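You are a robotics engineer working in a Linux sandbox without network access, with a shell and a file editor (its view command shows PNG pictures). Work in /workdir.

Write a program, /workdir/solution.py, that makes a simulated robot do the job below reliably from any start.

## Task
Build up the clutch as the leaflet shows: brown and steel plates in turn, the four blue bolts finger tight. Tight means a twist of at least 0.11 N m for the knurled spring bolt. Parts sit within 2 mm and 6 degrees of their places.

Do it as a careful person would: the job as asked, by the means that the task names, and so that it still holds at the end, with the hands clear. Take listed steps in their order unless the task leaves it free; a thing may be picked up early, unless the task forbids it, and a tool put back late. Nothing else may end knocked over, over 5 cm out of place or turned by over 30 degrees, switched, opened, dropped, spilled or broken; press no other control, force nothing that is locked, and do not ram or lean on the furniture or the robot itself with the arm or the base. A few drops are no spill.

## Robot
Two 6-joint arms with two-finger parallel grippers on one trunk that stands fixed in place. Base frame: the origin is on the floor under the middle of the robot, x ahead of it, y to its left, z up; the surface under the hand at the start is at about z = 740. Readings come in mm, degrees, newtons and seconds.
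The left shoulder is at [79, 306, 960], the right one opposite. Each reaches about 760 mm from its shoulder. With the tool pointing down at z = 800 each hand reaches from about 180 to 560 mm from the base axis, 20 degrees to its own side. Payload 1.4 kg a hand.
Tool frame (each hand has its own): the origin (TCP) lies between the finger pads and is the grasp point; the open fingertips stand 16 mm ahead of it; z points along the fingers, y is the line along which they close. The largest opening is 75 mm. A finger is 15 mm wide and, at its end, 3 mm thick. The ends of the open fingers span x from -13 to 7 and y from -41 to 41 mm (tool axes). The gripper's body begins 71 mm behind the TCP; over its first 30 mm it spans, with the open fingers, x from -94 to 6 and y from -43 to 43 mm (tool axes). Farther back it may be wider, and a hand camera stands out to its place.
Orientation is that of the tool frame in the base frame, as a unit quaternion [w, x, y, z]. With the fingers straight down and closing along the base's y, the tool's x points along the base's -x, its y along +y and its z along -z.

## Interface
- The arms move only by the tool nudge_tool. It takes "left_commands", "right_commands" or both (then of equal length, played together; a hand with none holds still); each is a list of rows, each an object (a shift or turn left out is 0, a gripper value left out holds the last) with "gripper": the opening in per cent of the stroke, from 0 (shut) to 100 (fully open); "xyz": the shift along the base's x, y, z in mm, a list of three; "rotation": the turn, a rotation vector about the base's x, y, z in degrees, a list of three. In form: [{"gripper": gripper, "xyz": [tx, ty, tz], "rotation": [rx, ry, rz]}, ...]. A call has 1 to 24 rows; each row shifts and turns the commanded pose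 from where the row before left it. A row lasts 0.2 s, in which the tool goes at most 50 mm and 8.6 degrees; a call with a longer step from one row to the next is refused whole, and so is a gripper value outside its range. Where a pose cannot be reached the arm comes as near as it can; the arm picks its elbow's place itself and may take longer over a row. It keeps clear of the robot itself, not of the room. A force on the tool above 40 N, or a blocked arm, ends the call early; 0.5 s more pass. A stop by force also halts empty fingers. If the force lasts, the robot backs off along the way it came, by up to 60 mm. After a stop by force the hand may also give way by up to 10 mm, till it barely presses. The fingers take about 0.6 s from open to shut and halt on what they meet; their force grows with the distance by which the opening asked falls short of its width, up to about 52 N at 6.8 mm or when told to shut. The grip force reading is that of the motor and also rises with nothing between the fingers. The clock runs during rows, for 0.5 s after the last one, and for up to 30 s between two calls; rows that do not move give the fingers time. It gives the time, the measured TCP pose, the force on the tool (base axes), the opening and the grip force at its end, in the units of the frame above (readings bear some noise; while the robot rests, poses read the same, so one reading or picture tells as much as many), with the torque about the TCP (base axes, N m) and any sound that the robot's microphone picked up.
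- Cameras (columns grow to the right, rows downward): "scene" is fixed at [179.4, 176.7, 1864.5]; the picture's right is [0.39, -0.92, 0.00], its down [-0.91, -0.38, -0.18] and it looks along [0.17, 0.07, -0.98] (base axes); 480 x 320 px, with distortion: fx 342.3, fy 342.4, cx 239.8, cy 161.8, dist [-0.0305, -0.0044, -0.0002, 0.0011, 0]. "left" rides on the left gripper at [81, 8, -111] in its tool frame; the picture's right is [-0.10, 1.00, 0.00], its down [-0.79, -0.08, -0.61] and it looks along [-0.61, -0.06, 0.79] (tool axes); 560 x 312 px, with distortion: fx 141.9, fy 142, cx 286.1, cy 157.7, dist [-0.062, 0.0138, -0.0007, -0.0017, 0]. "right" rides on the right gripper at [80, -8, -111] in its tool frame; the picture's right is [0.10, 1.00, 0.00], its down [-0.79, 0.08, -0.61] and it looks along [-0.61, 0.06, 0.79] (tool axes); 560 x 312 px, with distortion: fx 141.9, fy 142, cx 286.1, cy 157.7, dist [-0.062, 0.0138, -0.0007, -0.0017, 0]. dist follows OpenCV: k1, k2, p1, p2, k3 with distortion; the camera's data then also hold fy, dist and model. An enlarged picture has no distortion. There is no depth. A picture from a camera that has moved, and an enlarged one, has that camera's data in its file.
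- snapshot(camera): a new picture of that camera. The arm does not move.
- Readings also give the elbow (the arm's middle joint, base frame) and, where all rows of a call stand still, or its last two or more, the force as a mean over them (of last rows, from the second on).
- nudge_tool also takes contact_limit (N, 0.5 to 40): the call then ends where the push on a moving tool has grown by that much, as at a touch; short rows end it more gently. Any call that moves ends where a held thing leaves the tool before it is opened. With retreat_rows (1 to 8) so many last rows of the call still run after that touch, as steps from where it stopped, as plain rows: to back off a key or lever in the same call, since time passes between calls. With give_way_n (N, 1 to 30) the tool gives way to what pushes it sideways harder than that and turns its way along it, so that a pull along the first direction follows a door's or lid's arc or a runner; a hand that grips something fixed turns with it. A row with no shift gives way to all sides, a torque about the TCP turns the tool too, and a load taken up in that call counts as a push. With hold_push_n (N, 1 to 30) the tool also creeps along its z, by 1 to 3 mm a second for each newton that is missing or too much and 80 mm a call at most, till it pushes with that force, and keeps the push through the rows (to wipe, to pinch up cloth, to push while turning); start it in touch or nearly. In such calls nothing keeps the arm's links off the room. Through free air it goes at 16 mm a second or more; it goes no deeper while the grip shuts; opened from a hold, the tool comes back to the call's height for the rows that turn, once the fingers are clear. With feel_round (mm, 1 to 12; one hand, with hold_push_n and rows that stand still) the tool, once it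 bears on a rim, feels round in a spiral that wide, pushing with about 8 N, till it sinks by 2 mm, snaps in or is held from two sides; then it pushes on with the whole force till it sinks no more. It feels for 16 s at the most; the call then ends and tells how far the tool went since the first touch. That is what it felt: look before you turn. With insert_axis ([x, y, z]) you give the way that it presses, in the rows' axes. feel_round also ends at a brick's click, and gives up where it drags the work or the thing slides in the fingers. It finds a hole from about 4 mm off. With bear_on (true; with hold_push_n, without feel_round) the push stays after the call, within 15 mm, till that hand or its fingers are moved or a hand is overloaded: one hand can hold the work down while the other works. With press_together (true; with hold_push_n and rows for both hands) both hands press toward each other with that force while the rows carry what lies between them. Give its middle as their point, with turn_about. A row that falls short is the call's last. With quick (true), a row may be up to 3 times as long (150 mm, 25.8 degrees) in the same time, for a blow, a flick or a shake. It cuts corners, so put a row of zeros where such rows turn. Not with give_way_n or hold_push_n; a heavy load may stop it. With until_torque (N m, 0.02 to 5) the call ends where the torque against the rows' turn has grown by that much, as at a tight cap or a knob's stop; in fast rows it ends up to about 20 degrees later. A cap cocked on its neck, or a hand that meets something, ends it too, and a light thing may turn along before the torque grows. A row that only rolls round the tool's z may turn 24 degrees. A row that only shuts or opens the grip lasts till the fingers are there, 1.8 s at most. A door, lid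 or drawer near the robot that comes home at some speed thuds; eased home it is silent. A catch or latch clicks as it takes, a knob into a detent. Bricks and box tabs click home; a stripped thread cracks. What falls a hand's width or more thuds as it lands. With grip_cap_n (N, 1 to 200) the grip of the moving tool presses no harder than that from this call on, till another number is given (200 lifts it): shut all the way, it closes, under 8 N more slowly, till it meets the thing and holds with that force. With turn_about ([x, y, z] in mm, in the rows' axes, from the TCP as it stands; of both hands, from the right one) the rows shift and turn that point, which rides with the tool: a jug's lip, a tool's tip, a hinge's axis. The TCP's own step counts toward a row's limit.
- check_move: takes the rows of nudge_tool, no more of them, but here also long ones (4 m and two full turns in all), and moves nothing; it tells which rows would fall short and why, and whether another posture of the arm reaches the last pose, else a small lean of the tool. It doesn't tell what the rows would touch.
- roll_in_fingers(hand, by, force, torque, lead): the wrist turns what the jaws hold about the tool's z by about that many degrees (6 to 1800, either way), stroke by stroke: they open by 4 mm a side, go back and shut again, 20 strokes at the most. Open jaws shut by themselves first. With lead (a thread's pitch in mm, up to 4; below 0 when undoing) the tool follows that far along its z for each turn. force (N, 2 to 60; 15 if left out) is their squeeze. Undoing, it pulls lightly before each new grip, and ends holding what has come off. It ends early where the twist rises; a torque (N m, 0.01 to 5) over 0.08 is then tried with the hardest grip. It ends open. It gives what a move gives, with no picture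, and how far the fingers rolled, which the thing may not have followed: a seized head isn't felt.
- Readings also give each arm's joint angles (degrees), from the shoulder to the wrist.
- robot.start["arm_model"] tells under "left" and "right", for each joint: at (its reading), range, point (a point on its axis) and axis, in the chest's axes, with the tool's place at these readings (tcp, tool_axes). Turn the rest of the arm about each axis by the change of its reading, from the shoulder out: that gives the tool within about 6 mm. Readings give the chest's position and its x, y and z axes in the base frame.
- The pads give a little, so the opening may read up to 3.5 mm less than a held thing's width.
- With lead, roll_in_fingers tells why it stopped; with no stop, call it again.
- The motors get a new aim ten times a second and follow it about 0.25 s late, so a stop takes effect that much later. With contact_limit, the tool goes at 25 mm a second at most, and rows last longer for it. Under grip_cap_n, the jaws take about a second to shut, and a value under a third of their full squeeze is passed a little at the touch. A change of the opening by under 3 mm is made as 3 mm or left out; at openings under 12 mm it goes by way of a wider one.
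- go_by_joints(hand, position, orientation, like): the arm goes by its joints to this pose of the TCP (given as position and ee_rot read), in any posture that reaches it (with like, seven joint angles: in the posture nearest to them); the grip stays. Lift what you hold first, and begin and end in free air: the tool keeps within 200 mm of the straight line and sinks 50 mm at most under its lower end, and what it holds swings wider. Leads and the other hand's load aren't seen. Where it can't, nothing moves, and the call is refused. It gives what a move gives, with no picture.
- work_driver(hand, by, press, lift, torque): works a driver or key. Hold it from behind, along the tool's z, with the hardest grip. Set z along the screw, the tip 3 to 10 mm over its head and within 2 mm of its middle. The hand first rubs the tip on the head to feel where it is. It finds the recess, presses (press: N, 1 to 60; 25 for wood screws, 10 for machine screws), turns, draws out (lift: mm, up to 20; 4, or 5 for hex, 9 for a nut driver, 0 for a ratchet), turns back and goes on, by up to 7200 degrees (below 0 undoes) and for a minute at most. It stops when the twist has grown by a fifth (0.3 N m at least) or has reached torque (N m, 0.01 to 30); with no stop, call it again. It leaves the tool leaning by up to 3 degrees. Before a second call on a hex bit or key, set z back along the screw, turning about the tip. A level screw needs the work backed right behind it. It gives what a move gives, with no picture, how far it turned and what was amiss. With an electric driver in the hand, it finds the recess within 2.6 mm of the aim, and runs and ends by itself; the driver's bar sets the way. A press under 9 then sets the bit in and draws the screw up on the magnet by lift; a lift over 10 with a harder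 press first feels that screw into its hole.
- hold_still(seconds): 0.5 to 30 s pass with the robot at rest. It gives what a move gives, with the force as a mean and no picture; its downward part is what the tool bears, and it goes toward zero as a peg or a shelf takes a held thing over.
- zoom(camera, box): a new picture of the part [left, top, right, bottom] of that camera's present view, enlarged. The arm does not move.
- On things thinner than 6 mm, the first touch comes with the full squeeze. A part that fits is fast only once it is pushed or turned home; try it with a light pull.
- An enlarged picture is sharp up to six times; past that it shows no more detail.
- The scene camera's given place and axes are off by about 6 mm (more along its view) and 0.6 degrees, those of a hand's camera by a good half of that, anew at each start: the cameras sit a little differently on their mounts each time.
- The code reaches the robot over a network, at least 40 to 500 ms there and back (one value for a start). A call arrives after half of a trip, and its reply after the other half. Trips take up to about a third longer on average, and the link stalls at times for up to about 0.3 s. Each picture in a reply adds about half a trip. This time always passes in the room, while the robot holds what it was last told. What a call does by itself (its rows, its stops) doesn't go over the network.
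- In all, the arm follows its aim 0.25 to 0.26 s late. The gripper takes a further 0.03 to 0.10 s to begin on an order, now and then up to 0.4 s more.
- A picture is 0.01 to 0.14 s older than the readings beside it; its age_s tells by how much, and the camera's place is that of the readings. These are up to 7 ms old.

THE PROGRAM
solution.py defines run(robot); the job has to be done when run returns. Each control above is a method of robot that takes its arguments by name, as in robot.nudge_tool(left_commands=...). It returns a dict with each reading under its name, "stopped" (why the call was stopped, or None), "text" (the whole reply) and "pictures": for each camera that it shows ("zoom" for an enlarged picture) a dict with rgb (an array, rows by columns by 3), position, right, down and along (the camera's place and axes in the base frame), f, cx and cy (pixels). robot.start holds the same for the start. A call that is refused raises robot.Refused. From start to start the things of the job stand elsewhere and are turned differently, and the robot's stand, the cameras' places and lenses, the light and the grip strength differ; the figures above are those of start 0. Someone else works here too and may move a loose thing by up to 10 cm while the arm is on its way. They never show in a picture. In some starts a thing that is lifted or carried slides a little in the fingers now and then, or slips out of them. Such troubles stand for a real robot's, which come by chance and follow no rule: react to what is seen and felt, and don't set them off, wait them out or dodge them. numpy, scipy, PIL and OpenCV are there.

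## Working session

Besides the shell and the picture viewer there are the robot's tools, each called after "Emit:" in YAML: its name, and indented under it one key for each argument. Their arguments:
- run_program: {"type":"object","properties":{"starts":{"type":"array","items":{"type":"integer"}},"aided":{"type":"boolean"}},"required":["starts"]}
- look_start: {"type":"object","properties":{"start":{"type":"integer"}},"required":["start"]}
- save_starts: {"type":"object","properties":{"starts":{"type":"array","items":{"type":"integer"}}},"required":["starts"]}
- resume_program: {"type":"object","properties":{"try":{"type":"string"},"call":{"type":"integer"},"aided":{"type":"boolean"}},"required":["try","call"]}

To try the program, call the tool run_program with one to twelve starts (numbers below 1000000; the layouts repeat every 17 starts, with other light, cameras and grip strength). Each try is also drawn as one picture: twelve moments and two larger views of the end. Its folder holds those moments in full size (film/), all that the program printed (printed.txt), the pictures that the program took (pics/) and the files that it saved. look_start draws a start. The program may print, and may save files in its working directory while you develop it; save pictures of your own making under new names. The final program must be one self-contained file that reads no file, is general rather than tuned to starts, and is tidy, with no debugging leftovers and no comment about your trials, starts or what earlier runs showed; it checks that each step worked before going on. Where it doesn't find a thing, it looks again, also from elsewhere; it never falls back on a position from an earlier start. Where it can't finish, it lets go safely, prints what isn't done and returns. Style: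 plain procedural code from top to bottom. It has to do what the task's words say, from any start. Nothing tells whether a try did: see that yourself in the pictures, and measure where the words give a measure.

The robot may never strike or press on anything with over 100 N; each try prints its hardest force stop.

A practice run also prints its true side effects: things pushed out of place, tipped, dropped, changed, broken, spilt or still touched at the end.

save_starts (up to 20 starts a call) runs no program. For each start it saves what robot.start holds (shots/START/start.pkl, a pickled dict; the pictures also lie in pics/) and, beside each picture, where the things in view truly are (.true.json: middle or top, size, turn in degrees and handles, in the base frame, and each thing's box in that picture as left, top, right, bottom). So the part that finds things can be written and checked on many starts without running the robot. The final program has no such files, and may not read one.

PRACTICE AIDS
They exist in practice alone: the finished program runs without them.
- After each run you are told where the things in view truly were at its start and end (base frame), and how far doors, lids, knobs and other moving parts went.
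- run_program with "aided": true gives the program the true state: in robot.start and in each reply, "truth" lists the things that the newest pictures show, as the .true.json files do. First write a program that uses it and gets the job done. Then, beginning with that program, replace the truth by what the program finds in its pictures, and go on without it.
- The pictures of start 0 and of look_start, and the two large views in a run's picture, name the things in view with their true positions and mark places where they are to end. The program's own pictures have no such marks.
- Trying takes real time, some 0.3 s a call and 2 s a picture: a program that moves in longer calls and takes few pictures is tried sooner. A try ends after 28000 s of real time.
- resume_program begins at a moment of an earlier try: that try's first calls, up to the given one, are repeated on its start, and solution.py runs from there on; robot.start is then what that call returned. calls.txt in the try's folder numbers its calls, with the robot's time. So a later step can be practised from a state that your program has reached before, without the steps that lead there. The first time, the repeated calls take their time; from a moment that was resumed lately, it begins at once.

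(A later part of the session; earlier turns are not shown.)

```bash
cd /workdir && cat src/h_handle.py
```

```text
# ---------------------------------------------------------------- choosing a grip
# A site is where a part is taken or set: the part's pose there, the things round it, and how wide the fingers open.
# A target is the place where a part first meets its guide or its ground, the landmark to steer by, and how far to go on.

BLADE = np.c_[[FINGER_FRONT] * 2 + FINGER_BACK[::-1], np.zeros(7), [FINGER_DEPTHS[0], FINGER_END] + FINGER_DEPTHS[::-1]]
FINGERTIPS = {"tip": 0.0, "touch": 3.5, "offset": 0.0}
BODY_FACE = np.array([-44.0, 0.0, -71.0])
BODY_RADIUS = 50.0
BODY_RIM = np.array([BODY_FACE + polar(BODY_RADIUS, a, z) for a in range(0, 360, 30) for z in (0, -30)])
CAMERA_BODY = np.array([89.0, 0.0, -122.0])
CAMERA_LENS = np.array([81.0, 0.0, -111.0])
TRUNK_FRONT = 195.0
OUT_OF_REACH = 500.0
EASY_REACH = 635.0
FLOOR_LEANS = range(-35, 50, 7)
LANE = (0, 55, 105)


def grasp_pose(part, heading, lean, side=1):
    """The tool's pose in the part's frame, with the middle of the pads' level chord on the part."""
    R = tool_rotation(heading, lean)
    outward, height = (BLADE @ R.T @ np.c_[polar(1, heading), [0, 0, 1]]).T
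    lowest = height.argmin()
    level = height[lowest] + part["touch"] - part["tip"]
    middle = (np.interp(level, height[lowest::-1], outward[lowest::-1]) + np.interp(level, height[lowest:], outward[lowest:])) / 2
    return frame(polar(side * part["offset"], heading + 90) - polar(middle, heading, height[lowest] - part["tip"]), R)


def fingertips(T, opening):
    """The corners of the fingers' ends."""
    return apply(T, [[x, side * (opening / 2 + 2), FINGER_END] for x in BLADE[1:3, 0] for side in (1, -1)])


def solid_points(T, solids):
    """Points on a thing's tubes."""
    points = [polar(outer, a, z) + [*centre, 0] for centre, _, outer, low, high in solids
              for a in np.arange(0, 360, max(5, 170 / outer)) for z in np.arange(high, low, -6)]
    return apply(T, np.reshape(points, (-1, 3)))


def site_at(bot, hand, place, opening, things=(), **more):
    """The site at a place.  In the way are the basket, the green tray's rim and empty sockets, and the given things."""
    shift = bot["shift"][hand]
    solids = [(T, KINDS[name]["solids"]) for name, T in things]
    solids += [(flat(*T[:2, 3], TABLE), [((0, 0), 0, 8.5, 6, SOCKET_TOPS[name])]) for name, T in bot["vacated"] if name in SOCKET_TOPS]
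    points = [solid_points(T, tubes) for T, tubes in solids if 8 < apart(T, place) < 190]
    points += [apply(T, tray_outline(67, 107, 12, 12, ANY, np.zeros(3))[:, :3]) for T in bot["places"]["green tray"]]
    points = np.vstack(points + [solid_points(locate(bot, "basket"), bot["solids"] + KINDS["basket"]["solids"][:1])])
    return {"pose": shift @ place, "back": inv(shift), "opening": opening, "rails": False, "floor": 0.0, "screens": [], "failed": [], "hover": [],
            "obstacles": apply(shift, points[np.linalg.norm(points - place[:3, 3], axis=1) < 190]), **more}


def source_site(bot, hand, part, place, things):
    """Plates lie on rails that run away from the robot, so the fingers have to close across them."""
    shift = bot["shift"][hand]
    return site_at(bot, hand, place, part["width"] + part["gap"], things, rails=part["offset"] > 0 and tilt_of(place) < 8,
                   floor=lowest_of(part, place) if part["fallen"] else 0.0, marks=part_outline(part, shift @ place, 2),
                   screens=[(shift @ T, KINDS[name]["solids"]) for name, T in things if 8 < apart(T, place) < 130 and name in SMALL_PARTS],
                   failed=[shift @ T for T in bot["failed grips"] if apart(T, place) < part["radius"] + 25],
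                   hover=[T for T in [bot["pose"][hand]] if apart(T, shift @ place) < part["offset"] + 35])


def target_site(bot, hand, part, target):
    site = site_at(bot, hand, target["place"] @ flat(0, 0, -max(0, target["need"]) - target["extra"]), part["width"] + 3, rails=target["rails"])
    return {**site, "obstacles": np.zeros((0, 3))} if part["offset"] else site


def sink_of(site, T):
    """How far the open fingers reach under the floor on which a fallen part lies."""
    return site["floor"] - fingertips(site["back"] @ T, site["opening"])[:, 2].min()


def reach_cost(hand, T):
    """How awkward a tool pose is, counting the lift from it."""
    if abs(wrap(heading_of(T) - bearing_of(T[:3, 3], shoulder(hand)))) > 95:
        return np.inf
    margin = min(joint_margin(hand, T), joint_margin(hand, raised(T, max(30.0, CARRY_HEIGHT + 25 - T[2, 3]))))
    if margin < 0:
        return np.inf
    q = inverse(hand, T)
    front = min(apply(T, CAMERA_BODY)[0], apply(T, BODY_RIM)[:, 0].min() + 5)
    return 0.5 * abs(q[5]) + abs(q[4] - 90) + 10 * max(0.0, TRUNK_FRONT - front) + 4 * max(0.0, 70 - q[2]) + 100 * max(0.0, 4 - margin)


def site_cost(hand, T, site):
    """How awkward a tool pose is at a site, with how near the hand and its camera come to other things."""
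    cost, placed_tool = reach_cost(hand, T), site["back"] @ T
    if cost > OUT_OF_REACH:
        return np.inf
    sink = max(0.0, sink_of(site, T))
    if sink > 8 or min(apply(placed_tool, CAMERA_BODY)[2] - 18, apply(placed_tool, BODY_RIM)[:, 2].min()) + sink < TABLE + 17:
        return np.inf
    points = apply(inv(T), site["obstacles"])
    body = np.maximum(np.hypot(*(points - BODY_FACE)[:, :2].T) - BODY_RADIUS, points[:, 2] - BODY_FACE[2])
    clearance = np.minimum(np.linalg.norm(points - CAMERA_BODY, axis=1) - 18, body - 3).min(initial=99)
    points = points[in_fingers(points, site["opening"], 5)]
    cost += sum(more for margin, more in ((0.5, 150), (2, 40), (3.5, 20), (5, 10)) if clearance < margin or in_fingers(points, site["opening"], margin).any())
    cost += sum(120 * behind_solids(apply(inv(pose), site["marks"]), apply(inv(pose) @ T, CAMERA_LENS), solids).mean() for pose, solids in site["screens"])
    cost += sum(110 * np.exp(-apart(failed, T) / 60 - angle_between(failed, T) / 45) for failed in site["failed"])
    cost += sum(np.clip(0.5 * angle_between(hover, T) - 7, 0, 30) for hover in site["hover"])
    cost += 6 * max(0.0, TABLE + 12 - fingertips(placed_tool, 0)[:, 2].min() - sink) * (site["floor"] > 0)
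    return cost + 15 * sink + 8 * site["rails"] * max(0.0, abs(wrap(heading_of(placed_tool), 180)) - 25)


def turn_costs(hand, site, grasp, step):
    return {turn: site_cost(hand, site["pose"] @ flat(0, 0, 0, turn) @ grasp, site) for turn in range(0, 360, step)}


def plan_grasp(bot, hand, part, place, things, target):
    """The easiest grip with which the hand can take the part at its place and set it at the target, or None."""
    first, step = part["headings"]
    ends = [place] + [place @ frame((0, 0, part["top"]), rot(0, 180))] * (part["name"] in REVERSIBLE and tilt_of(place) > 60)
    sources, goal, plans = [source_site(bot, hand, part, end, things) for end in ends], target_site(bot, hand, part, target), []
    for lean, side in [(lean, side) for lean in range(8, 57, 4) for side in ((1, -1) if part["offset"] else (1,))]:
        grasp = grasp_pose(part, first, lean, side)
        setting = turn_costs(hand, goal, grasp, step)
        for k, source in enumerate(sources) if min(setting.values()) < OUT_OF_REACH else ():
            for turn, cost in turn_costs(hand, source, grasp, step).items():
                cost += min(setting[other % 360] for other in range(turn, turn + 360, part["period"] or step))
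                plans.append((cost + lean, lean, side, first + turn, k))
    cost, lean, side, heading, k = min(plans, default=[np.inf] * 5)
    if cost > OUT_OF_REACH + 150 * part["fallen"]:
        return None
    return {"cost": cost, "hand": hand, "part": part, "site": sources[k], "target": target, "grasp": grasp_pose(part, heading, lean, side),
            "pivot": polar(side * part["offset"], heading + 90, part["touch"])}


def basket_target(bot, part, spot):
    return {"place": locate(bot, "basket") @ flat(*spot, part["mouth"]), "landmark": "basket", "need": part["need"], "extra": part["extra"],
            "tolerance": part["tolerance"], "rails": False, "guided": True}


def landmark_for(bot, place):
    """The basket or the green tray, whichever stands nearer to a place."""
    return min([name for name in ("basket", "green tray") if bot["places"][name]], key=lambda name: apart(bot["places"][name][0], place))


def noted_parts(bot):
    return [(name, T) for name in KINDS if "width" in KINDS[name] for T in bot["places"][name]]


def free_places(bot, names):
    """Where parts of these kinds were taken away and nothing stands now, by kinds and the nearest first."""
    return [T for name in names for other, T in sorted(bot["vacated"], key=lambda entry: distance_from(BUILDER, entry[1]))
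            if other == name and all(apart(T, taken) > KINDS[name]["radius"] + 12 for _, taken in noted_parts(bot))]


def stands_for(bot, part, names):
    """Targets for setting a part down upright.  The pressure plate is narrower underneath than the rails are long."""
    places = [flat(*T[:3, 3]) @ (flat(-20, 0, 0, 45) if part["name"] == "pressure plate" else np.eye(4)) for T in free_places(bot, names)]
    return [{"place": T, "landmark": landmark_for(bot, T), "need": -5.0, "extra": 3.5, "tolerance": 3.5, "rails": part["offset"] > 0,
             "guided": False} for T in places]


def clearings(bot):
    """Places with a bare floor: the lane between the brown plates' rails, and where pusher and springs stood."""
    rails = [T[:2, 3] for name, T in bot["vacated"] if name == "brown plate"]
    lane = [flat(*(np.min(rails, axis=0) + np.max(rails, axis=0)) / 2 - [nearer, 0], TABLE + 4) for nearer in LANE if len(rails) > 3]
    return lane + [flat(*T[:2, 3], TABLE + 4) for T in free_places(bot, ["pusher", "spring"])[:3]]


def floor_costs(bot, hand):
    """How awkward it is to touch the floor, by clearing, heading and lean.  Only the lane is roomy."""
    sites = [site_at(bot, hand, place, 36.0, noted_parts(bot)) for place in clearings(bot)]
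    costs = {(k, heading, lean): site_cost(hand, site["pose"] @ grasp_pose(FINGERTIPS, heading, lean), site) + 60 * (k >= len(LANE)) + 5 * k
             for k, site in enumerate(sites) for heading in range(0, 360, 15) for lean in FLOOR_LEANS}
    return {key: cost for key, cost in costs.items() if cost < OUT_OF_REACH}


def plan_laying(part, axis, costs, builder_costs):
    """Where and how to lay down a part whose axis points this way in the hand, so that the builder can take it again for the
    basket: the pusher upright, the others on their sides.  Gives (cost, clearing, heading, lean)."""
    options, on_side = [(np.inf, 0, 0, 0)], part["name"] in REVERSIBLE + ["bolt"]
    for lean in FLOOR_LEANS:
        pointing = tool_rotation(0, lean) @ axis
        tilt, turn = np.degrees(np.arccos(np.clip(pointing[2], -1, 1))), 15 * round(bearing_of(pointing) / 15)
        for (k, heading, _), cost in [entry for entry in costs.items() if entry[0][2] == lean]:
            ends = [(k, (heading + turn + end) % 360, FLOOR_LEANS[0]) for end in (0, 180 * (part["name"] in REVERSIBLE))]
            onward = min(builder_costs.get(key, 400.0) for key in ends) if on_side else 0.0
            options.append((cost + onward + 6 * abs(tilt - 90 * on_side), k, heading, lean))
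    return min(options)


def plan_turning(bot, hand, part, place, things):
    """The easiest grip, across it or by its ends, with which the hand can take a fallen small part to a clearing, or None."""
    costs, builder_costs = floor_costs(bot, hand), floor_costs(bot, BUILDER)
    along, tilt, plans = bearing_of(place[:3, 2]), tilt_of(place), []
    grips = [(part, [along, along + 180] if 15 < tilt < 165 else range(0, 360, 15))]
    if abs(tilt - 90) < 12 and part["name"] != "pusher":
        ends = {"width": part["top"] - part["low"], "touch": (part["top"] + part["low"]) / 2, "squeeze": 15}
        grips.append(({**part, **ends}, [along + 90, along - 90]))
    for gripped, headings in grips:
        site, point = source_site(bot, hand, gripped, place, things), apply(place, [0, 0, gripped["touch"]])
        depth = {"tip": -np.clip(point[2] - site["floor"], 1.0, part["radius"] + 1), "touch": 0.0, "offset": 0.0}
        for lean, heading in [(lean, heading) for lean in FLOOR_LEANS for heading in headings]:
            grasp = inv(place) @ frame(point) @ grasp_pose(depth, heading, lean)
            cost = site_cost(hand, site["pose"] @ grasp, site) + 2 * max(0, 7 - lean) + 0.5 * lean + 40 * (gripped is not part)
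            if cost < OUT_OF_REACH:
                plans.append({"cost": cost + plan_laying(part, grasp[2, :3], costs, builder_costs)[0], "hand": hand, "part": gripped,
                              "site": site, "target": None, "grasp": grasp, "pivot": np.array([0, 0, gripped["touch"]])})
    return min([plan for plan in plans if plan["cost"] < np.inf], key=lambda plan: plan["cost"], default=None)


def choose_route(bot, part, place, things, target, far):
    """Which hand takes the part, with which grip and where to: the builder to the basket if that is easy, else either hand to
    a nearer place.  A small part that has tipped over goes to a clearing first, where there is room to take it from the side."""
    nearer = EASY_REACH if part["fallen"] else distance_from(BUILDER, place) - 30
    best, any_stand = [[stand for stand in stands_for(bot, part, names) if distance_from(BUILDER, stand["place"]) < nearer]
                       for names in (part["stands"][:1], part["stands"])]
    routes = [(HELPER, stand) for stand in best[:2] if far] + [(BUILDER, target)] + [(hand, stand) for stand in any_stand[:4] for hand in SIDE]
    turnings = [(hand, None) for hand in SIDE if part["fallen"] and part["name"] in SMALL_PARTS]
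    cramped = tilt_of(place) > 70 and all(apart(place, clearing) > 40 for clearing in clearings(bot))
    for choices in (turnings * cramped + routes, turnings):
        plans = []
        for hand, goal in choices:
            plan = plan_grasp(bot, hand, part, place, things, goal) if goal else plan_turning(bot, hand, part, place, things)
            plans += [(site_cost(hand, plan["site"]["pose"] @ plan["grasp"], plan["site"]), plan)] if plan else []
            if plans and plans[-1][0] < OUT_OF_REACH / 2:
                break
        if plans:
            strain, plan = min(plans, key=lambda entry: entry[0])
            say('plan', plan['hand'], part['name'], plan['target'] and plan['target']['place'][:3, 3].round(), 'w', plan['part']['width'], 'head', round(heading_of(plan['site']['pose'] @ plan['grasp'])), 'lean', round(180 - tilt_of(plan['site']['pose'] @ plan['grasp'])), round(180 - tilt_of(plan['grasp'])), 'cost', round(strain), round(plan['cost']))
            return plan
    rule_out(bot, part, place)
    raise RuntimeError(f"the {part['name']} is out of reach")


# ---------------------------------------------------------------- steering by pictures
# A sighting is the tool's goal as the newest picture shows it, the way up from there, and the point of the tool that counts.
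< truncated lines 232-263 >
... height < max(heights[1] * slack, ground * (pressed > 0))
        if down and np.linalg.norm(aside) < tolerance * slack and turn < angle * slack:
            return seen
        if pressed > 6 and not down and above - height < 14:
            raise RuntimeError("the hand comes down on something")
        far = np.linalg.norm(aside) > 6 or turn > 5
        legs = way_again(bot, hand, seen, max(height, clear) if far else above if down and pressed else height, clear)
        move(bot, hand, legs)
        short = (bot["pose"][hand] - legs[-1][0])[:3, 3] @ seen["up"]
        pressed = pressed + min(short, 4.0) if short > 1.5 else pressed * (down and short > -1.5)
        blocked += fell_short(bot)
        if blocked > 2:
            raise RuntimeError("the hand can't get to its goal")
    raise RuntimeError("the hand doesn't settle at its goal")


# ---------------------------------------------------------------- picking

def part_outline(part, pose, extra=0.0):
    return outline(pose, part["radius"] + extra, part["low"] - extra / 2, part["top"] + extra / 2)


def play_in_fingers(part, pose, pivot):
    """Information matrix of a gripped part's pose: it mostly pivots between the pads or slides along its axis."""
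    pads = inv(pose) @ frame(apply(pose, pivot))
    moves = np.array([log6(pads @ exp6(0.01 * unit) @ inv(pads)) / 0.01 for unit in np.eye(6)]).T
    loose = part["loose"]
    spread = moves @ np.diag(np.array([loose, 0.3, loose, 3 * loose, part["pitch"], 3 * loose]) ** 2) @ moves.T
    return np.linalg.inv(spread + np.diag([0, 0, 0.7 ** 2, 0, 0, 2.0 ** 2]))


def check_held(bot, hand, view=None):
    """Finds how the held part sits in the fingers."""
    held, tool = bot["held"][hand], bot["pose"][hand]
    shape, guess = held["part"]["bare"], tool @ held["pose"]
    view = view or look(bot, hand, part_outline(held["part"], guess, 5))
    view = {**view, "hidden": covering(bot, hand, with_held=False)}
    starts = [guess] + [T for _, T in shifted_poses(view, visible(view, shape, guess), guess, 25)]
    pose, share = max([refit(view, shape, T, held["play"], tool @ held["taken"], (9, 6)) for T in starts], key=lambda fit: fit[1])
    draw(view, shape, pose, share, held["part"]["name"])
    if share > held["part"]["sure"] - 0.32:
        held["pose"] = inv(tool) @ pose
    say('   held', share, log6(inv(held['taken']) @ held['pose']), bot['opening'][hand])


def look_round(bot, hand, part, place):
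    """From over a place: the part as it lies there, its place, the things round it, and whether it is seen to lie level."""
    name, small = part["name"], part["name"] in SMALL_PARTS
    landmark = landmark_for(bot, place) if part["fallen"] else "green tray" if small else None
    level = bool(landmark and see_landmark(bot, hand, landmark, 30))
    view = look(bot, hand, part_outline(part, bot["shift"][hand] @ place, 50 if small else 40))
    spots, back, things = spots_round(middle_of(part, place), 56 if small else 48), inv(bot["shift"][hand]), []
    if part["fallen"]:
        found = find_fallen(bot, hand, view, name, spots)
        found = [entry[1:] for entry in sorted(found, key=lambda entry: -entry[0] - 0.25 * same_attitude(name, entry[2], place))]
    else:
        things = [(other, back @ T) for other, T in find(bot, hand, view, SMALL_PARTS if small else [name], spots, name)]
        found = sorted([(part, T) for other, T in things if other == name], key=lambda entry: apart(entry[1], place))
    if not found:
        rule_out(bot, part, place)
        raise RuntimeError(f"the {name} is not where it was seen")
    part, seen = found[0]
    say('found', name, log6(inv(place) @ seen), tilt_of(seen), len(things), level)
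    taken = [T for _, T in things] + [place] * (not part["fallen"])
    things += [(other, T) for other, T in noted_parts(bot) if other in SMALL_PARTS and all(apart(T, known) > 14 for known in taken)]
    return part, seen, [(other, T) for other, T in things if T is not seen], level and tilt_of(seen) < (7 if part["fallen"] else 2.5)


def grip(bot, plan, things, level):
    """From over the part: comes down round it, grips it and lifts it."""
    hand, part, site, planned = plan["hand"], plan["part"], plan["site"], plan["site"]["pose"]
    shift, pose, grasp = inv(site["back"]), planned, plan["grasp"]
    things = [(name, shift @ T) for name, T in things]
    along_axis = tilt_of(site["back"] @ pose) < 50 and plan["target"] is not None
    up = pose[:3, 2] if along_axis else shift[:3, 2]
    to_floor = part["fallen"] and (part["top"] < 5 or sink_of(site, pose @ grasp) > -2.5)
    press = (part["press"] + min(len(site["failed"]), 3)) * to_floor
    if to_floor:
        grasp = inv(pose) @ raised(pose @ grasp, sink_of(site, pose @ grasp) * (part["top"] > 5) - press, up)
    clear = (part_outline(part, pose) @ up).max() - (fingertips(pose @ grasp, 0) @ up).min() + 5
    tumbled = part.get("tilt", 0) > 0
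    level, slide = level or "tilt" in part, 5.0 if not tumbled else 0.5 if part["name"] == "push rod" else 2.0
    upright = shift[:3, 2] if level else pose[:3, 2]
    tilt = (0.15 if part["name"] == "bolt" else 0.6) if level else 4.0 if part["fallen"] else 1.5
    bot["failed grips"].append(site["back"] @ pose @ grasp)
    move(bot, hand, way_down(hand, raised(pose @ grasp, clear + 3, up), 13))

    def sight():
        nonlocal pose
        expected = with_tilt(pose, upright, part.get("tilt", 0))
        for radius in (7, 21):
            view = {**look(bot, hand, part_outline(part, pose, radius)), "hidden": covering(bot, hand, others=things)}
            seen, share = search(view, part["shape"], pose, resting(expected, slide, tilt, 3), radius, (0,), 0.9, expected, not tumbled)
            draw(view, part["shape"], seen, share, part["name"])
            say('   part', share, log6(inv(expected) @ seen))
            if share > 0.4 - 0.07 * tumbled:
                pose = seen
                spin = 0.0 if part["period"] else yaw_of(inv(planned) @ pose)
                return {"goal": pose @ flat(0, 0, 0, -spin) @ grasp, "up": pose[:3, 2] if along_axis else up, "point": [0, 0, FINGER_END]}
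        raise RuntimeError(f"the {part['name']} is lost from sight")

    ground = 3 + 1.5 * press + part["radius"] * (to_floor and tumbled)
    seen = steer(bot, hand, sight, 0.0, clear, 1.6 + 0.8 * part["fallen"], (-1.5, 1.2), 2.0 + 2 * part["fallen"], ground)
    taken, pivot = inv(bot["pose"][hand]) @ pose, plan["pivot"]
    if play(bot, hand, [grip_row(0)], grip_cap_n=part["squeeze"]):
        send(bot, hand, [grip_row(0)])
    say('grip', bot['opening'][hand], bot['reply'][hand + '_finger_force'], log6(plan['grasp'] @ taken))
    if not -5 < bot["opening"][hand] - part["width"] < 2:
        send(bot, hand, [grip_row(part["width"] + part["gap"])])
        raise RuntimeError(f"the fingers missed the {part['name']}")
    bot["failed grips"].pop()
    taken = frame([0, -apply(taken, pivot)[1], 0]) @ taken
    bot["held"][hand] = {"part": part, "pose": taken, "taken": taken, "play": play_in_fingers(part, taken, pivot),
                         "for basket": bool(plan["target"]) and plan["target"]["guided"]}
    return seen["up"]


def pick(bot, part, place, target):
    """Takes the part at a place, by the route that suits what a close look shows.  Gives that plan."""
    name, noted, far = part["name"], place, distance_from(BUILDER, place) > EASY_REACH + 65 * (part["name"] == "brown plate")
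    things, level, hand = [entry for entry in noted_parts(bot) if entry[0] in SMALL_PARTS], False, None
    for side in SIDE if name in SMALL_PARTS else ():
        bot["shift"][side] = bot["last shift"].get((side, landmark_for(bot, place)), bot["shift"][side])
    for turn in range(5):
        plan = choose_route(bot, part, place, things, target, far)
        goal = plan["site"]["pose"] @ plan["grasp"]
        hover = raised(goal, part_outline(part, plan["site"]["pose"])[:, 2].max() - fingertips(goal, 0)[:, 2].min() + 45)
        opening = plan["part"]["width"] + part["gap"]
        if plan["hand"] == hand and (turn > 1 or angle_between(bot["pose"][hand], hover) < 15):
            break
        hand = plan["hand"]
        park(bot, OTHER[hand])
        travel(bot, hand, hover, opening)
        part, place, things, level = look_round(bot, hand, part, place)
    else:
        raise RuntimeError(f"neither hand gets at the {name}")
    if apart(bot["pose"][hand], hover) > 12 or abs(bot["opening"][hand] - opening) > 3 or angle_between(bot["pose"][hand], hover) > 25:
        travel(bot, hand, hover, opening)
    up = grip(bot, plan, things, level)
    bot["loose"] = None
    if not part["fallen"]:
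        forget(bot, name, place)
        origin = flat(*(place if level else noted)[:2, 3], TABLE + part["rest"])
        bot["vacated"] += [(name, origin)] * all(apart(origin, T) > part["radius"] + 10 for _, T in bot["vacated"])
    lift(bot, hand, 40, up)
    return plan


# ---------------------------------------------------------------- setting parts down

def see_target(bot, hand, target, radius=7):
    held = bot["held"][hand]
    near = apart(bot["places"][target["landmark"]][0], target["place"]) < 60
    more = part_outline(held["part"], bot["pose"][hand] @ held["pose"], 3) if near else np.zeros((0, 3))
    view = see_landmark(bot, hand, target["landmark"], radius, more) or see_landmark(bot, hand, target["landmark"], radius + 35, more)
    if view is None:
        raise RuntimeError(f"the {target['landmark']} is lost from sight")
    return view if near else None


def aim_at(bot, hand, target, offset=0.0):
    """The sighting that has the held part at the target, `offset` farther from the hand."""
    held, place = bot["held"][hand], bot["shift"][hand] @ target["place"]
    goal = place @ flat(0, 0, 0, held["turn"]) @ inv(held["pose"])
    return {"goal": frame(polar(offset, heading_of(goal))) @ goal, "up": place[:3, 2], "point": apply(held["pose"], [0, 0, held["part"]["low"]])}


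def lower_in(bot, hand, target):
    """Lowers the held part step by step from where it hovers.  Tells whether it went in, and where the hand was last sent."""
    seen, need = aim_at(bot, hand, target), target["need"]
    sent, aimed = bot["pose"][hand], miss_of(bot, hand, seen)[1]
    step = aimed + np.clip(need + 3, 0, 2.5)
    while True:
        lower = raised(sent, -step, seen["up"])
        move(bot, hand, [(lower, 2.5)], origin=sent)
        sent, aimed = lower, aimed - step
        see_target(bot, hand, target)
        aside, above, turn = miss_of(bot, hand, aim_at(bot, hand, target))
        say('   lower', aimed, 'aside', rot(2, -heading_of(seen['goal'])) @ aside, 'above', above, 'turn', turn, bot['reply'][hand + '_wrist_force'])
        if above < -need or above - aimed > (3.5 if above > -1 else 7.0):
            return above < -need, sent
        step = np.clip(need + aimed + 1, 3, max(3, 3 - aimed))


def bring(bot, hand, target):
    """Brings the held part into its guide.  A picture tells distance worst, so new tries go a little nearer or farther.
    Gives where the hand was last sent."""
    held = bot["held"][hand]
    part = held["part"]
    bot["shift"][hand] = bot["last shift"].get((hand, target["landmark"]), bot["shift"][hand])
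    costs = turn_costs(hand, target_site(bot, hand, part, target), inv(held["pose"]), part["period"] or 5)
    held["turn"] = min(costs, key=costs.get)
    if costs[held["turn"]] == np.inf:
        raise RuntimeError(f"the {part['name']} can't be set as it is held")
    over = max(0, TABLE + POST_TOP - target["place"][2, 3] - part["low"]) + 25
    say('bring', hand, held['part']['name'], held['turn'], costs[held['turn']], inverse(hand, aim_at(bot, hand, target)['goal']))
    travel(bot, hand, raised(aim_at(bot, hand, target)["goal"], over))
    see_target(bot, hand, target, 30)
    check_held(bot, hand)
    goal = aim_at(bot, hand, target)["goal"]
    move(bot, hand, [(raised(goal, over - 5), 12)] + way_down(hand, raised(goal, 12), 13))
    for offset in (-0.2, -0.9, 0.7, 0.0, -1.7, 1.5, -2.7, 2.5, -4.0, 3.8):
        def sight():
            check_held(bot, hand, see_target(bot, hand, target))
            return aim_at(bot, hand, target, offset)

        seen = steer(bot, hand, sight, 3.5, 12.0, target["tolerance"], (-2.5, 2.5), 1.5)
        again = way_again(bot, hand, seen, 3.5, 12.0)
        entered, sent = lower_in(bot, hand, target)
        if entered:
            return sent
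        move(bot, hand, again, origin=sent)
    raise RuntimeError(f"the {held['part']['name']} doesn't go in")


def set_part(bot, hand, target):
    """Sets the held part at the target, lets go and lifts the hand off it."""
    part = bot["held"][hand]["part"]
    sent = bring(bot, hand, target)
    up = bot["shift"][hand][:3, 2]
    if target["extra"]:
        lower = raised(sent, -target["extra"], up)
        move(bot, hand, [(lower, 2.5)], origin=sent)
        sent = lower
    lose_hold(bot, hand)
    send(bot, hand, [grip_row(part["width"] + 3), STILL])
    lift(bot, hand, 55, up, sent)


def set_down(bot, hand, stand):
    name = bot["held"][hand]["part"]["name"]
    set_part(bot, hand, stand)
    note(bot, name, stand["place"])
    bot["loose"] = None


def lay_down(bot, hand):
    """Lowers the held part in a clearing till it or the fingers touch the floor, and lets go."""
    held = bot["held"][hand]
    cost, k, heading, lean = plan_laying(held["part"], held["pose"][:3, 2], floor_costs(bot, hand), floor_costs(bot, BUILDER))
    if cost == np.inf:
        raise RuntimeError(f"there is no room to lay the {held['part']['name']} down")
    place = clearings(bot)[k] @ grasp_pose(FINGERTIPS, heading, lean)
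    lowest = min(lowest_of(held["part"], place @ held["pose"]), TABLE + 4)
    say('lay', hand, cost, k, place[:3, 3], heading, lean, tilt_of(place @ held['pose']), lowest - TABLE)
    travel(bot, hand, bot["shift"][hand] @ raised(place, TABLE + 64 - lowest))
    see_landmark(bot, hand, landmark_for(bot, place), 45)
    move(bot, hand, way_down(hand, bot["shift"][hand] @ raised(place, TABLE + 30 - lowest), 20))
    sent = bot["pose"][hand]
    for _ in range(16):
        lower = raised(sent, -4)
        move(bot, hand, [(lower, 2)], origin=sent)
        sent = lower
        say('   sink', (bot["pose"][hand] - sent)[:3, 3], bot['reply'][hand + '_wrist_force'])
        if (bot["pose"][hand] - sent)[2, 3] > 4.5:
            break
    lose_hold(bot, hand)
    send(bot, hand, [grip_row(held["part"]["width"] + 8), STILL])
    lift(bot, hand, 60, origin=sent)


def put_away(bot, hand):
    """Sets what the hand holds down where it can be taken again."""
    held = bot["held"][hand]
    park(bot, OTHER[hand])
    for stand in stands_for(bot, held["part"], held["part"]["stands"]):
        if min(turn_costs(hand, target_site(bot, hand, held["part"], stand), inv(held["pose"]), held["part"]["period"] or 5).values()) < OUT_OF_REACH:
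            return set_down(bot, hand, stand)
    return lay_down(bot, hand)
```

```bash
cd /workdir && sed -n 228,268p src/h_handle.py; cat src/e_motion.py src/f_look.py
```

```text
# ---------------------------------------------------------------- steering by pictures
# A sighting is the tool's goal as the newest picture shows it, the way up from there, and the point of the tool that counts.

def miss_of(bot, hand, seen):
    """How far the hand is from a sighted goal: sideways (a vector), above it, and turned."""
    here = bot["pose"][hand]
    miss = apply(here, seen["point"]) - apply(seen["goal"], seen["point"])
    above = float(miss @ seen["up"])
    return miss - above * seen["up"], above, angle_between(here, seen["goal"])


def way_again(bot, hand, seen, height, clear):
    """Legs that rise to `clear` over the goal and come down to `height` over it.  Small misses are partly chance,
    so they are only partly made up for."""
    here, up = bot["pose"][hand], seen["up"]
    aside, above, turn = miss_of(bot, hand, seen)
    R = seen["goal"][:3, :3] if turn > 1.2 else here[:3, :3]
    point = apply(here, seen["point"])
    for miss in (aside, (above - height) * up):
        point = point - miss * np.clip(0.4 + np.linalg.norm(miss) / 6, 0.55, 1.0)
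    legs = [(raised(here, clear - above, up), 12)] if clear - above > 2 else []
    return legs + way_down(hand, frame(point - R @ seen["point"], R), max(clear - height, 13.0), up)


def steer(bot, hand, sight, height, clear, tolerance, heights, angle=2.0, ground=0.0):
    """Comes down again and again till a picture shows the hand at `height` over the goal, or resting on something
    within `ground` over that.  Gives that sighting."""
    pressed, blocked = 0.0, 0
    for attempt in range(12):
        seen = sight()
        aside, above, turn = miss_of(bot, hand, seen)
        say('   steer', height, 'aside', rot(2, -heading_of(seen['goal'])) @ aside, 'above', above, 'turn', turn, 'pressed', pressed)
        slack = 1 + 0.15 * max(0, attempt - 3)
        down = heights[0] * slack < above - height < max(heights[1] * slack, ground * (pressed > 0))
        if down and np.linalg.norm(aside) < tolerance * slack and turn < angle * slack:
            return seen
        if pressed > 6 and not down and above - height < 14:
            raise RuntimeError("the hand comes down on something")
        far = np.linalg.norm(aside) > 6 or turn > 5


# ---------------------------------------------------------------- moving the arms
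# Poses are in the frame of the readings.  That frame is off by millimetres and degrees, so each goal
# comes from a fresh picture and each move is made relative to where the hand reads now.

SIDE_STEP = np.array([0.9, 0.0, -0.8, 0.8, 1.5, 2.0])
REVERSAL = np.array([0.0, -0.8, 0.0, 1.0, 0.0, 0.0])
JOINT_LOW = np.array([-140.0, -80.0, 36.0, -82.0, 10.0, -110.0])
JOINT_HIGH = np.array([165.0, 110.0, 168.0, 82.0, 170.0, 110.0])
STROKE = 75.0
STILL = {"xyz": [0, 0, 0]}
CARRY_HEIGHT = TABLE + 100.0


def camera_pose(picture):
    axes = np.array([picture["right"], picture["down"], picture["along"]], float).T
    return frame(picture["position"], Rotation.from_matrix(axes).as_matrix())


def take_reading(bot, reply):
    bot["reply"] = reply
    for hand in SIDE:
        w, x, y, z = reply[hand + "_ee_rot"]
        bot["pose"][hand] = frame(reply[hand + "_position"], Rotation.from_quat([x, y, z, w]).as_matrix())
        bot["opening"][hand] = reply[hand + "_opening"]


def connect(robot):
    """What the program knows.  Places are noted as the scene camera sees them; each hand sees them a little shifted.
    "loose" is the point where the part in work left the fingers, till it is seated, set down or gripped again."""
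    pictures = robot.start["pictures"]
    bot = {"robot": robot, "lens": pictures, "pose": {"scene": camera_pose(pictures["scene"])}, "opening": {}, "held": dict.fromkeys(SIDE),
           "places": {name: [] for name in KINDS}, "shift": dict.fromkeys(pictures, np.eye(4)), "solids": list(BASKET_SOLIDS),
           "last shift": {}, "mistaken": [], "vacated": [], "failed grips": [], "steps": list(STEPS), "loose": None, "first scene": None}
    take_reading(bot, robot.start)
    bot["given mount"] = {camera: inv(pose) @ camera_pose(pictures[camera]) for camera, pose in bot["pose"].items()}
    bot["mount"] = dict(bot["given mount"])
    return bot


def tool_rotation(yaw, lean):
    """Fingers down and leaning toward `yaw`, closing level across it."""
    return rot(2, yaw) @ rot(1, -lean) @ np.diag([-1.0, 1.0, -1.0])


def heading_of(T):
    return np.degrees(np.arctan2(-T[0, 1], T[1, 1]))


def raised(T, height, up=(0, 0, 1)):
    return frame(height * np.asarray(up, float)) @ T


def joint_margin(hand, T):
    q = inverse(hand, T)
    return -90.0 if q is None else float(np.minimum(q - JOINT_LOW, JOINT_HIGH - q).min())


def difference(start, end):
    """Shift and rotation vector, in base axes, from one pose to another."""
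    return end[:3, 3] - start[:3, 3], Rotation.from_matrix(end[:3, :3] @ start[:3, :3].T).as_rotvec(degrees=True)


def between(start, end, step=36.0):
    """Evenly spaced poses after the start, up to the end."""
    shift, turn = difference(start, end)
    count = int(max(1, np.ceil(np.linalg.norm(shift) / step), np.ceil(np.linalg.norm(turn) / 8.0)))
    return [frame(start[:3, 3] + shift * k / count, exp6(np.r_[0, 0, 0, turn * k / count])[:3, :3] @ start[:3, :3])
            for k in range(1, count + 1)]


def row_from(start, end):
    shift, turn = difference(start, end)
    return {"xyz": [round(float(v), 3) for v in shift], "rotation": [round(float(v), 4) for v in turn]}


def fell_short(bot):
    """Whether the last call ended early at a row that the arm couldn't reach."""
    return "out of reach" in bot["reply"]["text"]


def play(bot, hand, rows, **options):
    """Plays rows; tells why they were stopped, if they were."""
    for first in range(0, len(rows), 24):
        take_reading(bot, bot["robot"].nudge_tool(**{hand + "_commands": rows[first:first + 24]}, **options))
        if bot["reply"]["stopped"] or fell_short(bot):
            break
    return bot["reply"]["stopped"]


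def lose_hold(bot, hand):
    held, bot["held"][hand] = bot["held"][hand], None
    bot["loose"] = apply(inv(bot["shift"][hand]) @ bot["pose"][hand], held["pose"][:3, 3])


def send(bot, hand, rows, **options):
    """Plays rows.  A stop, or a part that is gone from the fingers, ends the attempt."""
    stopped, held = play(bot, hand, rows, **options), bot["held"][hand]
    if held and (bot["opening"][hand] < held["part"]["width"] - 6 or "left the tool" in str(stopped)):
        lose_hold(bot, hand)
        raise RuntimeError(f"the {held['part']['name']} slipped out of the fingers")
    if stopped:
        raise RuntimeError(f"the {hand} arm stopped: {stopped}")


def grip_row(opening):
    return {"gripper": float(np.clip(100 * opening / STROKE, 0, 100))}


def rows_through(start, legs):
    poses = [start]
    for pose, step in legs:
        poses += between(poses[-1], pose, step)
    return [row_from(*pair) for pair in zip(poses, poses[1:])]


def move(bot, hand, legs, opening=None, rest=1, origin=None):
    """Goes through legs of (pose, mm per row).  A hand that presses on something is short of its aim: `origin` then
    tells where it was last sent."""
    rows = rows_through(bot["pose"][hand] if origin is None else origin, legs) + [STILL] * rest
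    if opening is not None:
        rows[0] = {**rows[0], **grip_row(opening)}
    send(bot, hand, rows)
    if np.linalg.norm((bot["pose"][hand] - legs[-1][0])[:3, 3]) > 30:
        raise RuntimeError(f"the {hand} arm fell short of its goal")


def joints_turned(hand, T, turns):
    q = inverse(hand, T)
    return T if q is None else forward(hand, q + turns)


def way_down(hand, goal, height, up=(0, 0, 1)):
    """Legs that always bring each joint to the goal from the same side, so that its friction and play repeat."""
    top = raised(goal, height, up)
    return [(joints_turned(hand, top, SIDE_STEP), 36), (top, 5), (raised(goal, 4, up), 6), (goal, 2)]


def lift(bot, hand, height, up=(0, 0, 1), origin=None):
    """Straight up, with a lead for the joints that have to reverse against their friction."""
    here = bot["pose"][hand]
    lead = joints_turned(hand, here, REVERSAL)
    move(bot, hand, [(lead, 36), (raised(lead, 16, up), 4), (raised(here, height, up), 12)], origin=origin, rest=2)


def cruise(hand, start, end):
    """Legs along the straight line, kept away from the arm's own base; by the joints where one would come to its end."""
    nearest, poses = min(290.0, *[distance_from(hand, T) for T in (start, end)]), []
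    for T in between(start, end, 40):
        out = np.r_[T[:2, 3] - shoulder(hand)[:2], 0]
        poses.append(frame(out * max(0.0, nearest / np.linalg.norm(out) - 1)) @ T)
    joints = [inverse(hand, T) for T in (start, end)]
    if min(joint_margin(hand, T) for T in poses) < -1 and all(q is not None for q in joints):
        poses = [forward(hand, q) for q in np.linspace(*joints, len(poses) + 1)[1:]]
        poses = [raised(T, max(0.0, min(start[2, 3], end[2, 3]) - T[2, 3])) for T in poses]
    return [(T, 48) for T in poses]


def travel(bot, hand, goal, opening=None):
    """Up to carrying height, across, and down to the goal."""
    here, held = bot["pose"][hand], bot["held"][hand]
    height = CARRY_HEIGHT + FINGER_END + (held["part"]["tip"] - held["part"]["low"] if held else 0)
    start, end = [raised(T, max(0.0, height - T[2, 3])) for T in (here, raised(goal, 12))]
    legs = [(start, 36)] + cruise(hand, start, end) if apart(goal, here) > 25 else []
    move(bot, hand, legs + way_down(hand, goal, 12), opening, rest=2)


def park(bot, hand):
    """Takes the hand out to its own side, clear of the work and of the other arm."""
    goal = frame(shoulder(hand) + polar(290, 80 * SIDE[hand], -30), tool_rotation(80 * SIDE[hand], 0))
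    if np.linalg.norm((goal - bot["pose"][hand])[:3, 3]) > 40:
        travel(bot, hand, goal)


# ---------------------------------------------------------------- taking pictures

def outline(T, radius, low, high):
    """Points round an upright cylinder at T."""
    return apply(T, [polar(radius, a, z) for a in range(0, 360, 30) for z in (low, high)])


def covering(bot, camera, with_held=True, with_basket=True, others=()):
    """A test that tells which points are behind the camera's own fingers, what they hold, the basket or other things."""
    tool, held = bot["pose"][camera], bot["held"].get(camera)
    eye = (tool @ bot["mount"][camera])[:3, 3]
    opening = max(bot["opening"].get(camera, 0), held["part"]["width"] if held else 0)
    things = [(T, KINDS[name]["solids"]) for name, T in others]
    if held and with_held:
        things.append((tool @ held["pose"], held["part"]["solids"]))
    if with_basket:
        things += [(bot["shift"][camera] @ place, bot["solids"]) for place in bot["places"]["basket"]]

    def hidden(points):
        covered = np.zeros(len(points), bool)
        if camera in SIDE:
            start = apply(inv(tool), eye)
            rays = apply(inv(tool), points) - start
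            length = np.linalg.norm(rays, axis=1)[:, None, None]
            along = 65 + np.linspace(0, 1, 30)[None, :, None] * (np.minimum(length - 2, 175) - 65)
            covered = in_fingers(start + along * rays[:, None] / length, opening, 0.7 if with_held else 0.0).any(1)
        for T, solids in things:
            covered |= behind_solids(apply(inv(T), points), apply(inv(T), eye), solids)
        return covered
    return hidden


def pixels_of(bot, camera, points):
    """Where the points lie in the camera's plain picture, and that picture's size."""
    lens = bot["lens"][camera]
    size = np.array(lens["rgb"].shape[1::-1], float)
    seen = apply(inv(bot["pose"][camera] @ bot["mount"][camera]), points)
    seen = np.c_[np.clip(seen[:, :2] / np.maximum(seen[:, 2:], 20), -0.65 * size / lens["f"], 0.65 * size / lens["f"]), np.ones(len(seen))]
    matrix = np.array([[lens["f"], 0, lens["cx"]], [0, lens["fy"], lens["cy"]], [0, 0, 1]], float)
    return cv2.projectPoints(seen, np.zeros(3), np.zeros(3), matrix, np.array(lens["dist"], float))[0].reshape(-1, 2), size


def enlarged(bot, camera, low, high):
    picture = bot["robot"].zoom(camera=camera, box=[int(round(v)) for v in np.r_[low, high]])["pictures"]["zoom"]
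    bot["pose"][camera] = camera_pose(picture) @ inv(bot["given mount"][camera])
    return {"image": picture["rgb"], "f": float(picture["f"]), "centre": np.array([picture["cx"], picture["cy"]], float),
            "camera": bot["pose"][camera] @ bot["mount"][camera], "hidden": covering(bot, camera), "slopes": {}}


def look(bot, camera, points):
    """An enlarged picture that takes in these points.  It is taken again while the arm still sways."""
    for _ in range(4):
        pixels, size = pixels_of(bot, camera, points)
        low, high, before = pixels.min(0) - 4, pixels.max(0) + 4, bot["pose"][camera]
        half = size / 2 * np.clip(((high - low) / size).max(), 1 / 6, 0.8)
        middle = np.clip((low + high) / 2, half, size - half)
        view = enlarged(bot, camera, middle - half, middle + half)
        if np.linalg.norm((bot["pose"][camera] - before)[:3, 3]) < 1.0:
            break
        say('   sway', (bot["pose"][camera] - before)[:3, 3])
        take_reading(bot, bot["robot"].hold_still(seconds=0.6))
    return {**view, "image": softened(view["image"])}


def panorama(bot, camera, points):
    """The sharpest picture of these points, put together from enlarged ones; None if they are out of sight."""
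    pixels, size = pixels_of(bot, camera, points)
    fields = np.unique(np.floor(6 * pixels / size), axis=0)
    tiles = [enlarged(bot, camera, field * size / 6, (field + 1) * size / 6) for field in fields if 0 <= field.min() <= field.max() < 6]
    if not tiles:
        return None
    f = np.median([tile["f"] for tile in tiles])
    corners = np.array([(corner - tile["centre"]) * f / tile["f"] for tile in tiles for corner in (0, size)])
    centre, (width, height) = -corners.min(0), np.ptp(corners, axis=0).astype(int)
    image = np.full((height, width, 3), 90, np.uint8)
    for tile in tiles:
        scale = f / tile["f"]
        cv2.warpAffine(np.ascontiguousarray(tile["image"], np.uint8), np.c_[scale * np.eye(2), centre - scale * tile["centre"]],
                       (width, height), image, cv2.INTER_LINEAR, cv2.BORDER_TRANSPARENT)
    return {**tiles[0], "image": image, "f": f, "centre": centre}


def calibrate_mount(bot, hand):
    """Finds where the camera truly sits on the hand, from the open fingers in its picture."""
    tool, given = bot["pose"][hand], bot["given mount"][hand]
    edges = finger_shape(bot["opening"][hand])
    view = look(bot, hand, apply(tool, edges[:, :3]))
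    fits = [fit_edges(view, edges, T, (5, 5, 5, 0.15, 0.15, 0.15), (10, 8, 6, 4, 3, 2, 2), tool)
            for farther in (-0.03, 0.0, 0.03) for _, T in shifted_poses(view, edges, tool @ frame(-farther * given[:3, 3]), 50, 1)]
    T, share = max(fits, key=lambda fit: fit[1], default=(tool, 0.0))
    say('mount', hand, share, log6(inv(given) @ inv(T) @ view["camera"]))
    if share > 0.45:
        bot["mount"][hand] = inv(T) @ view["camera"]
```

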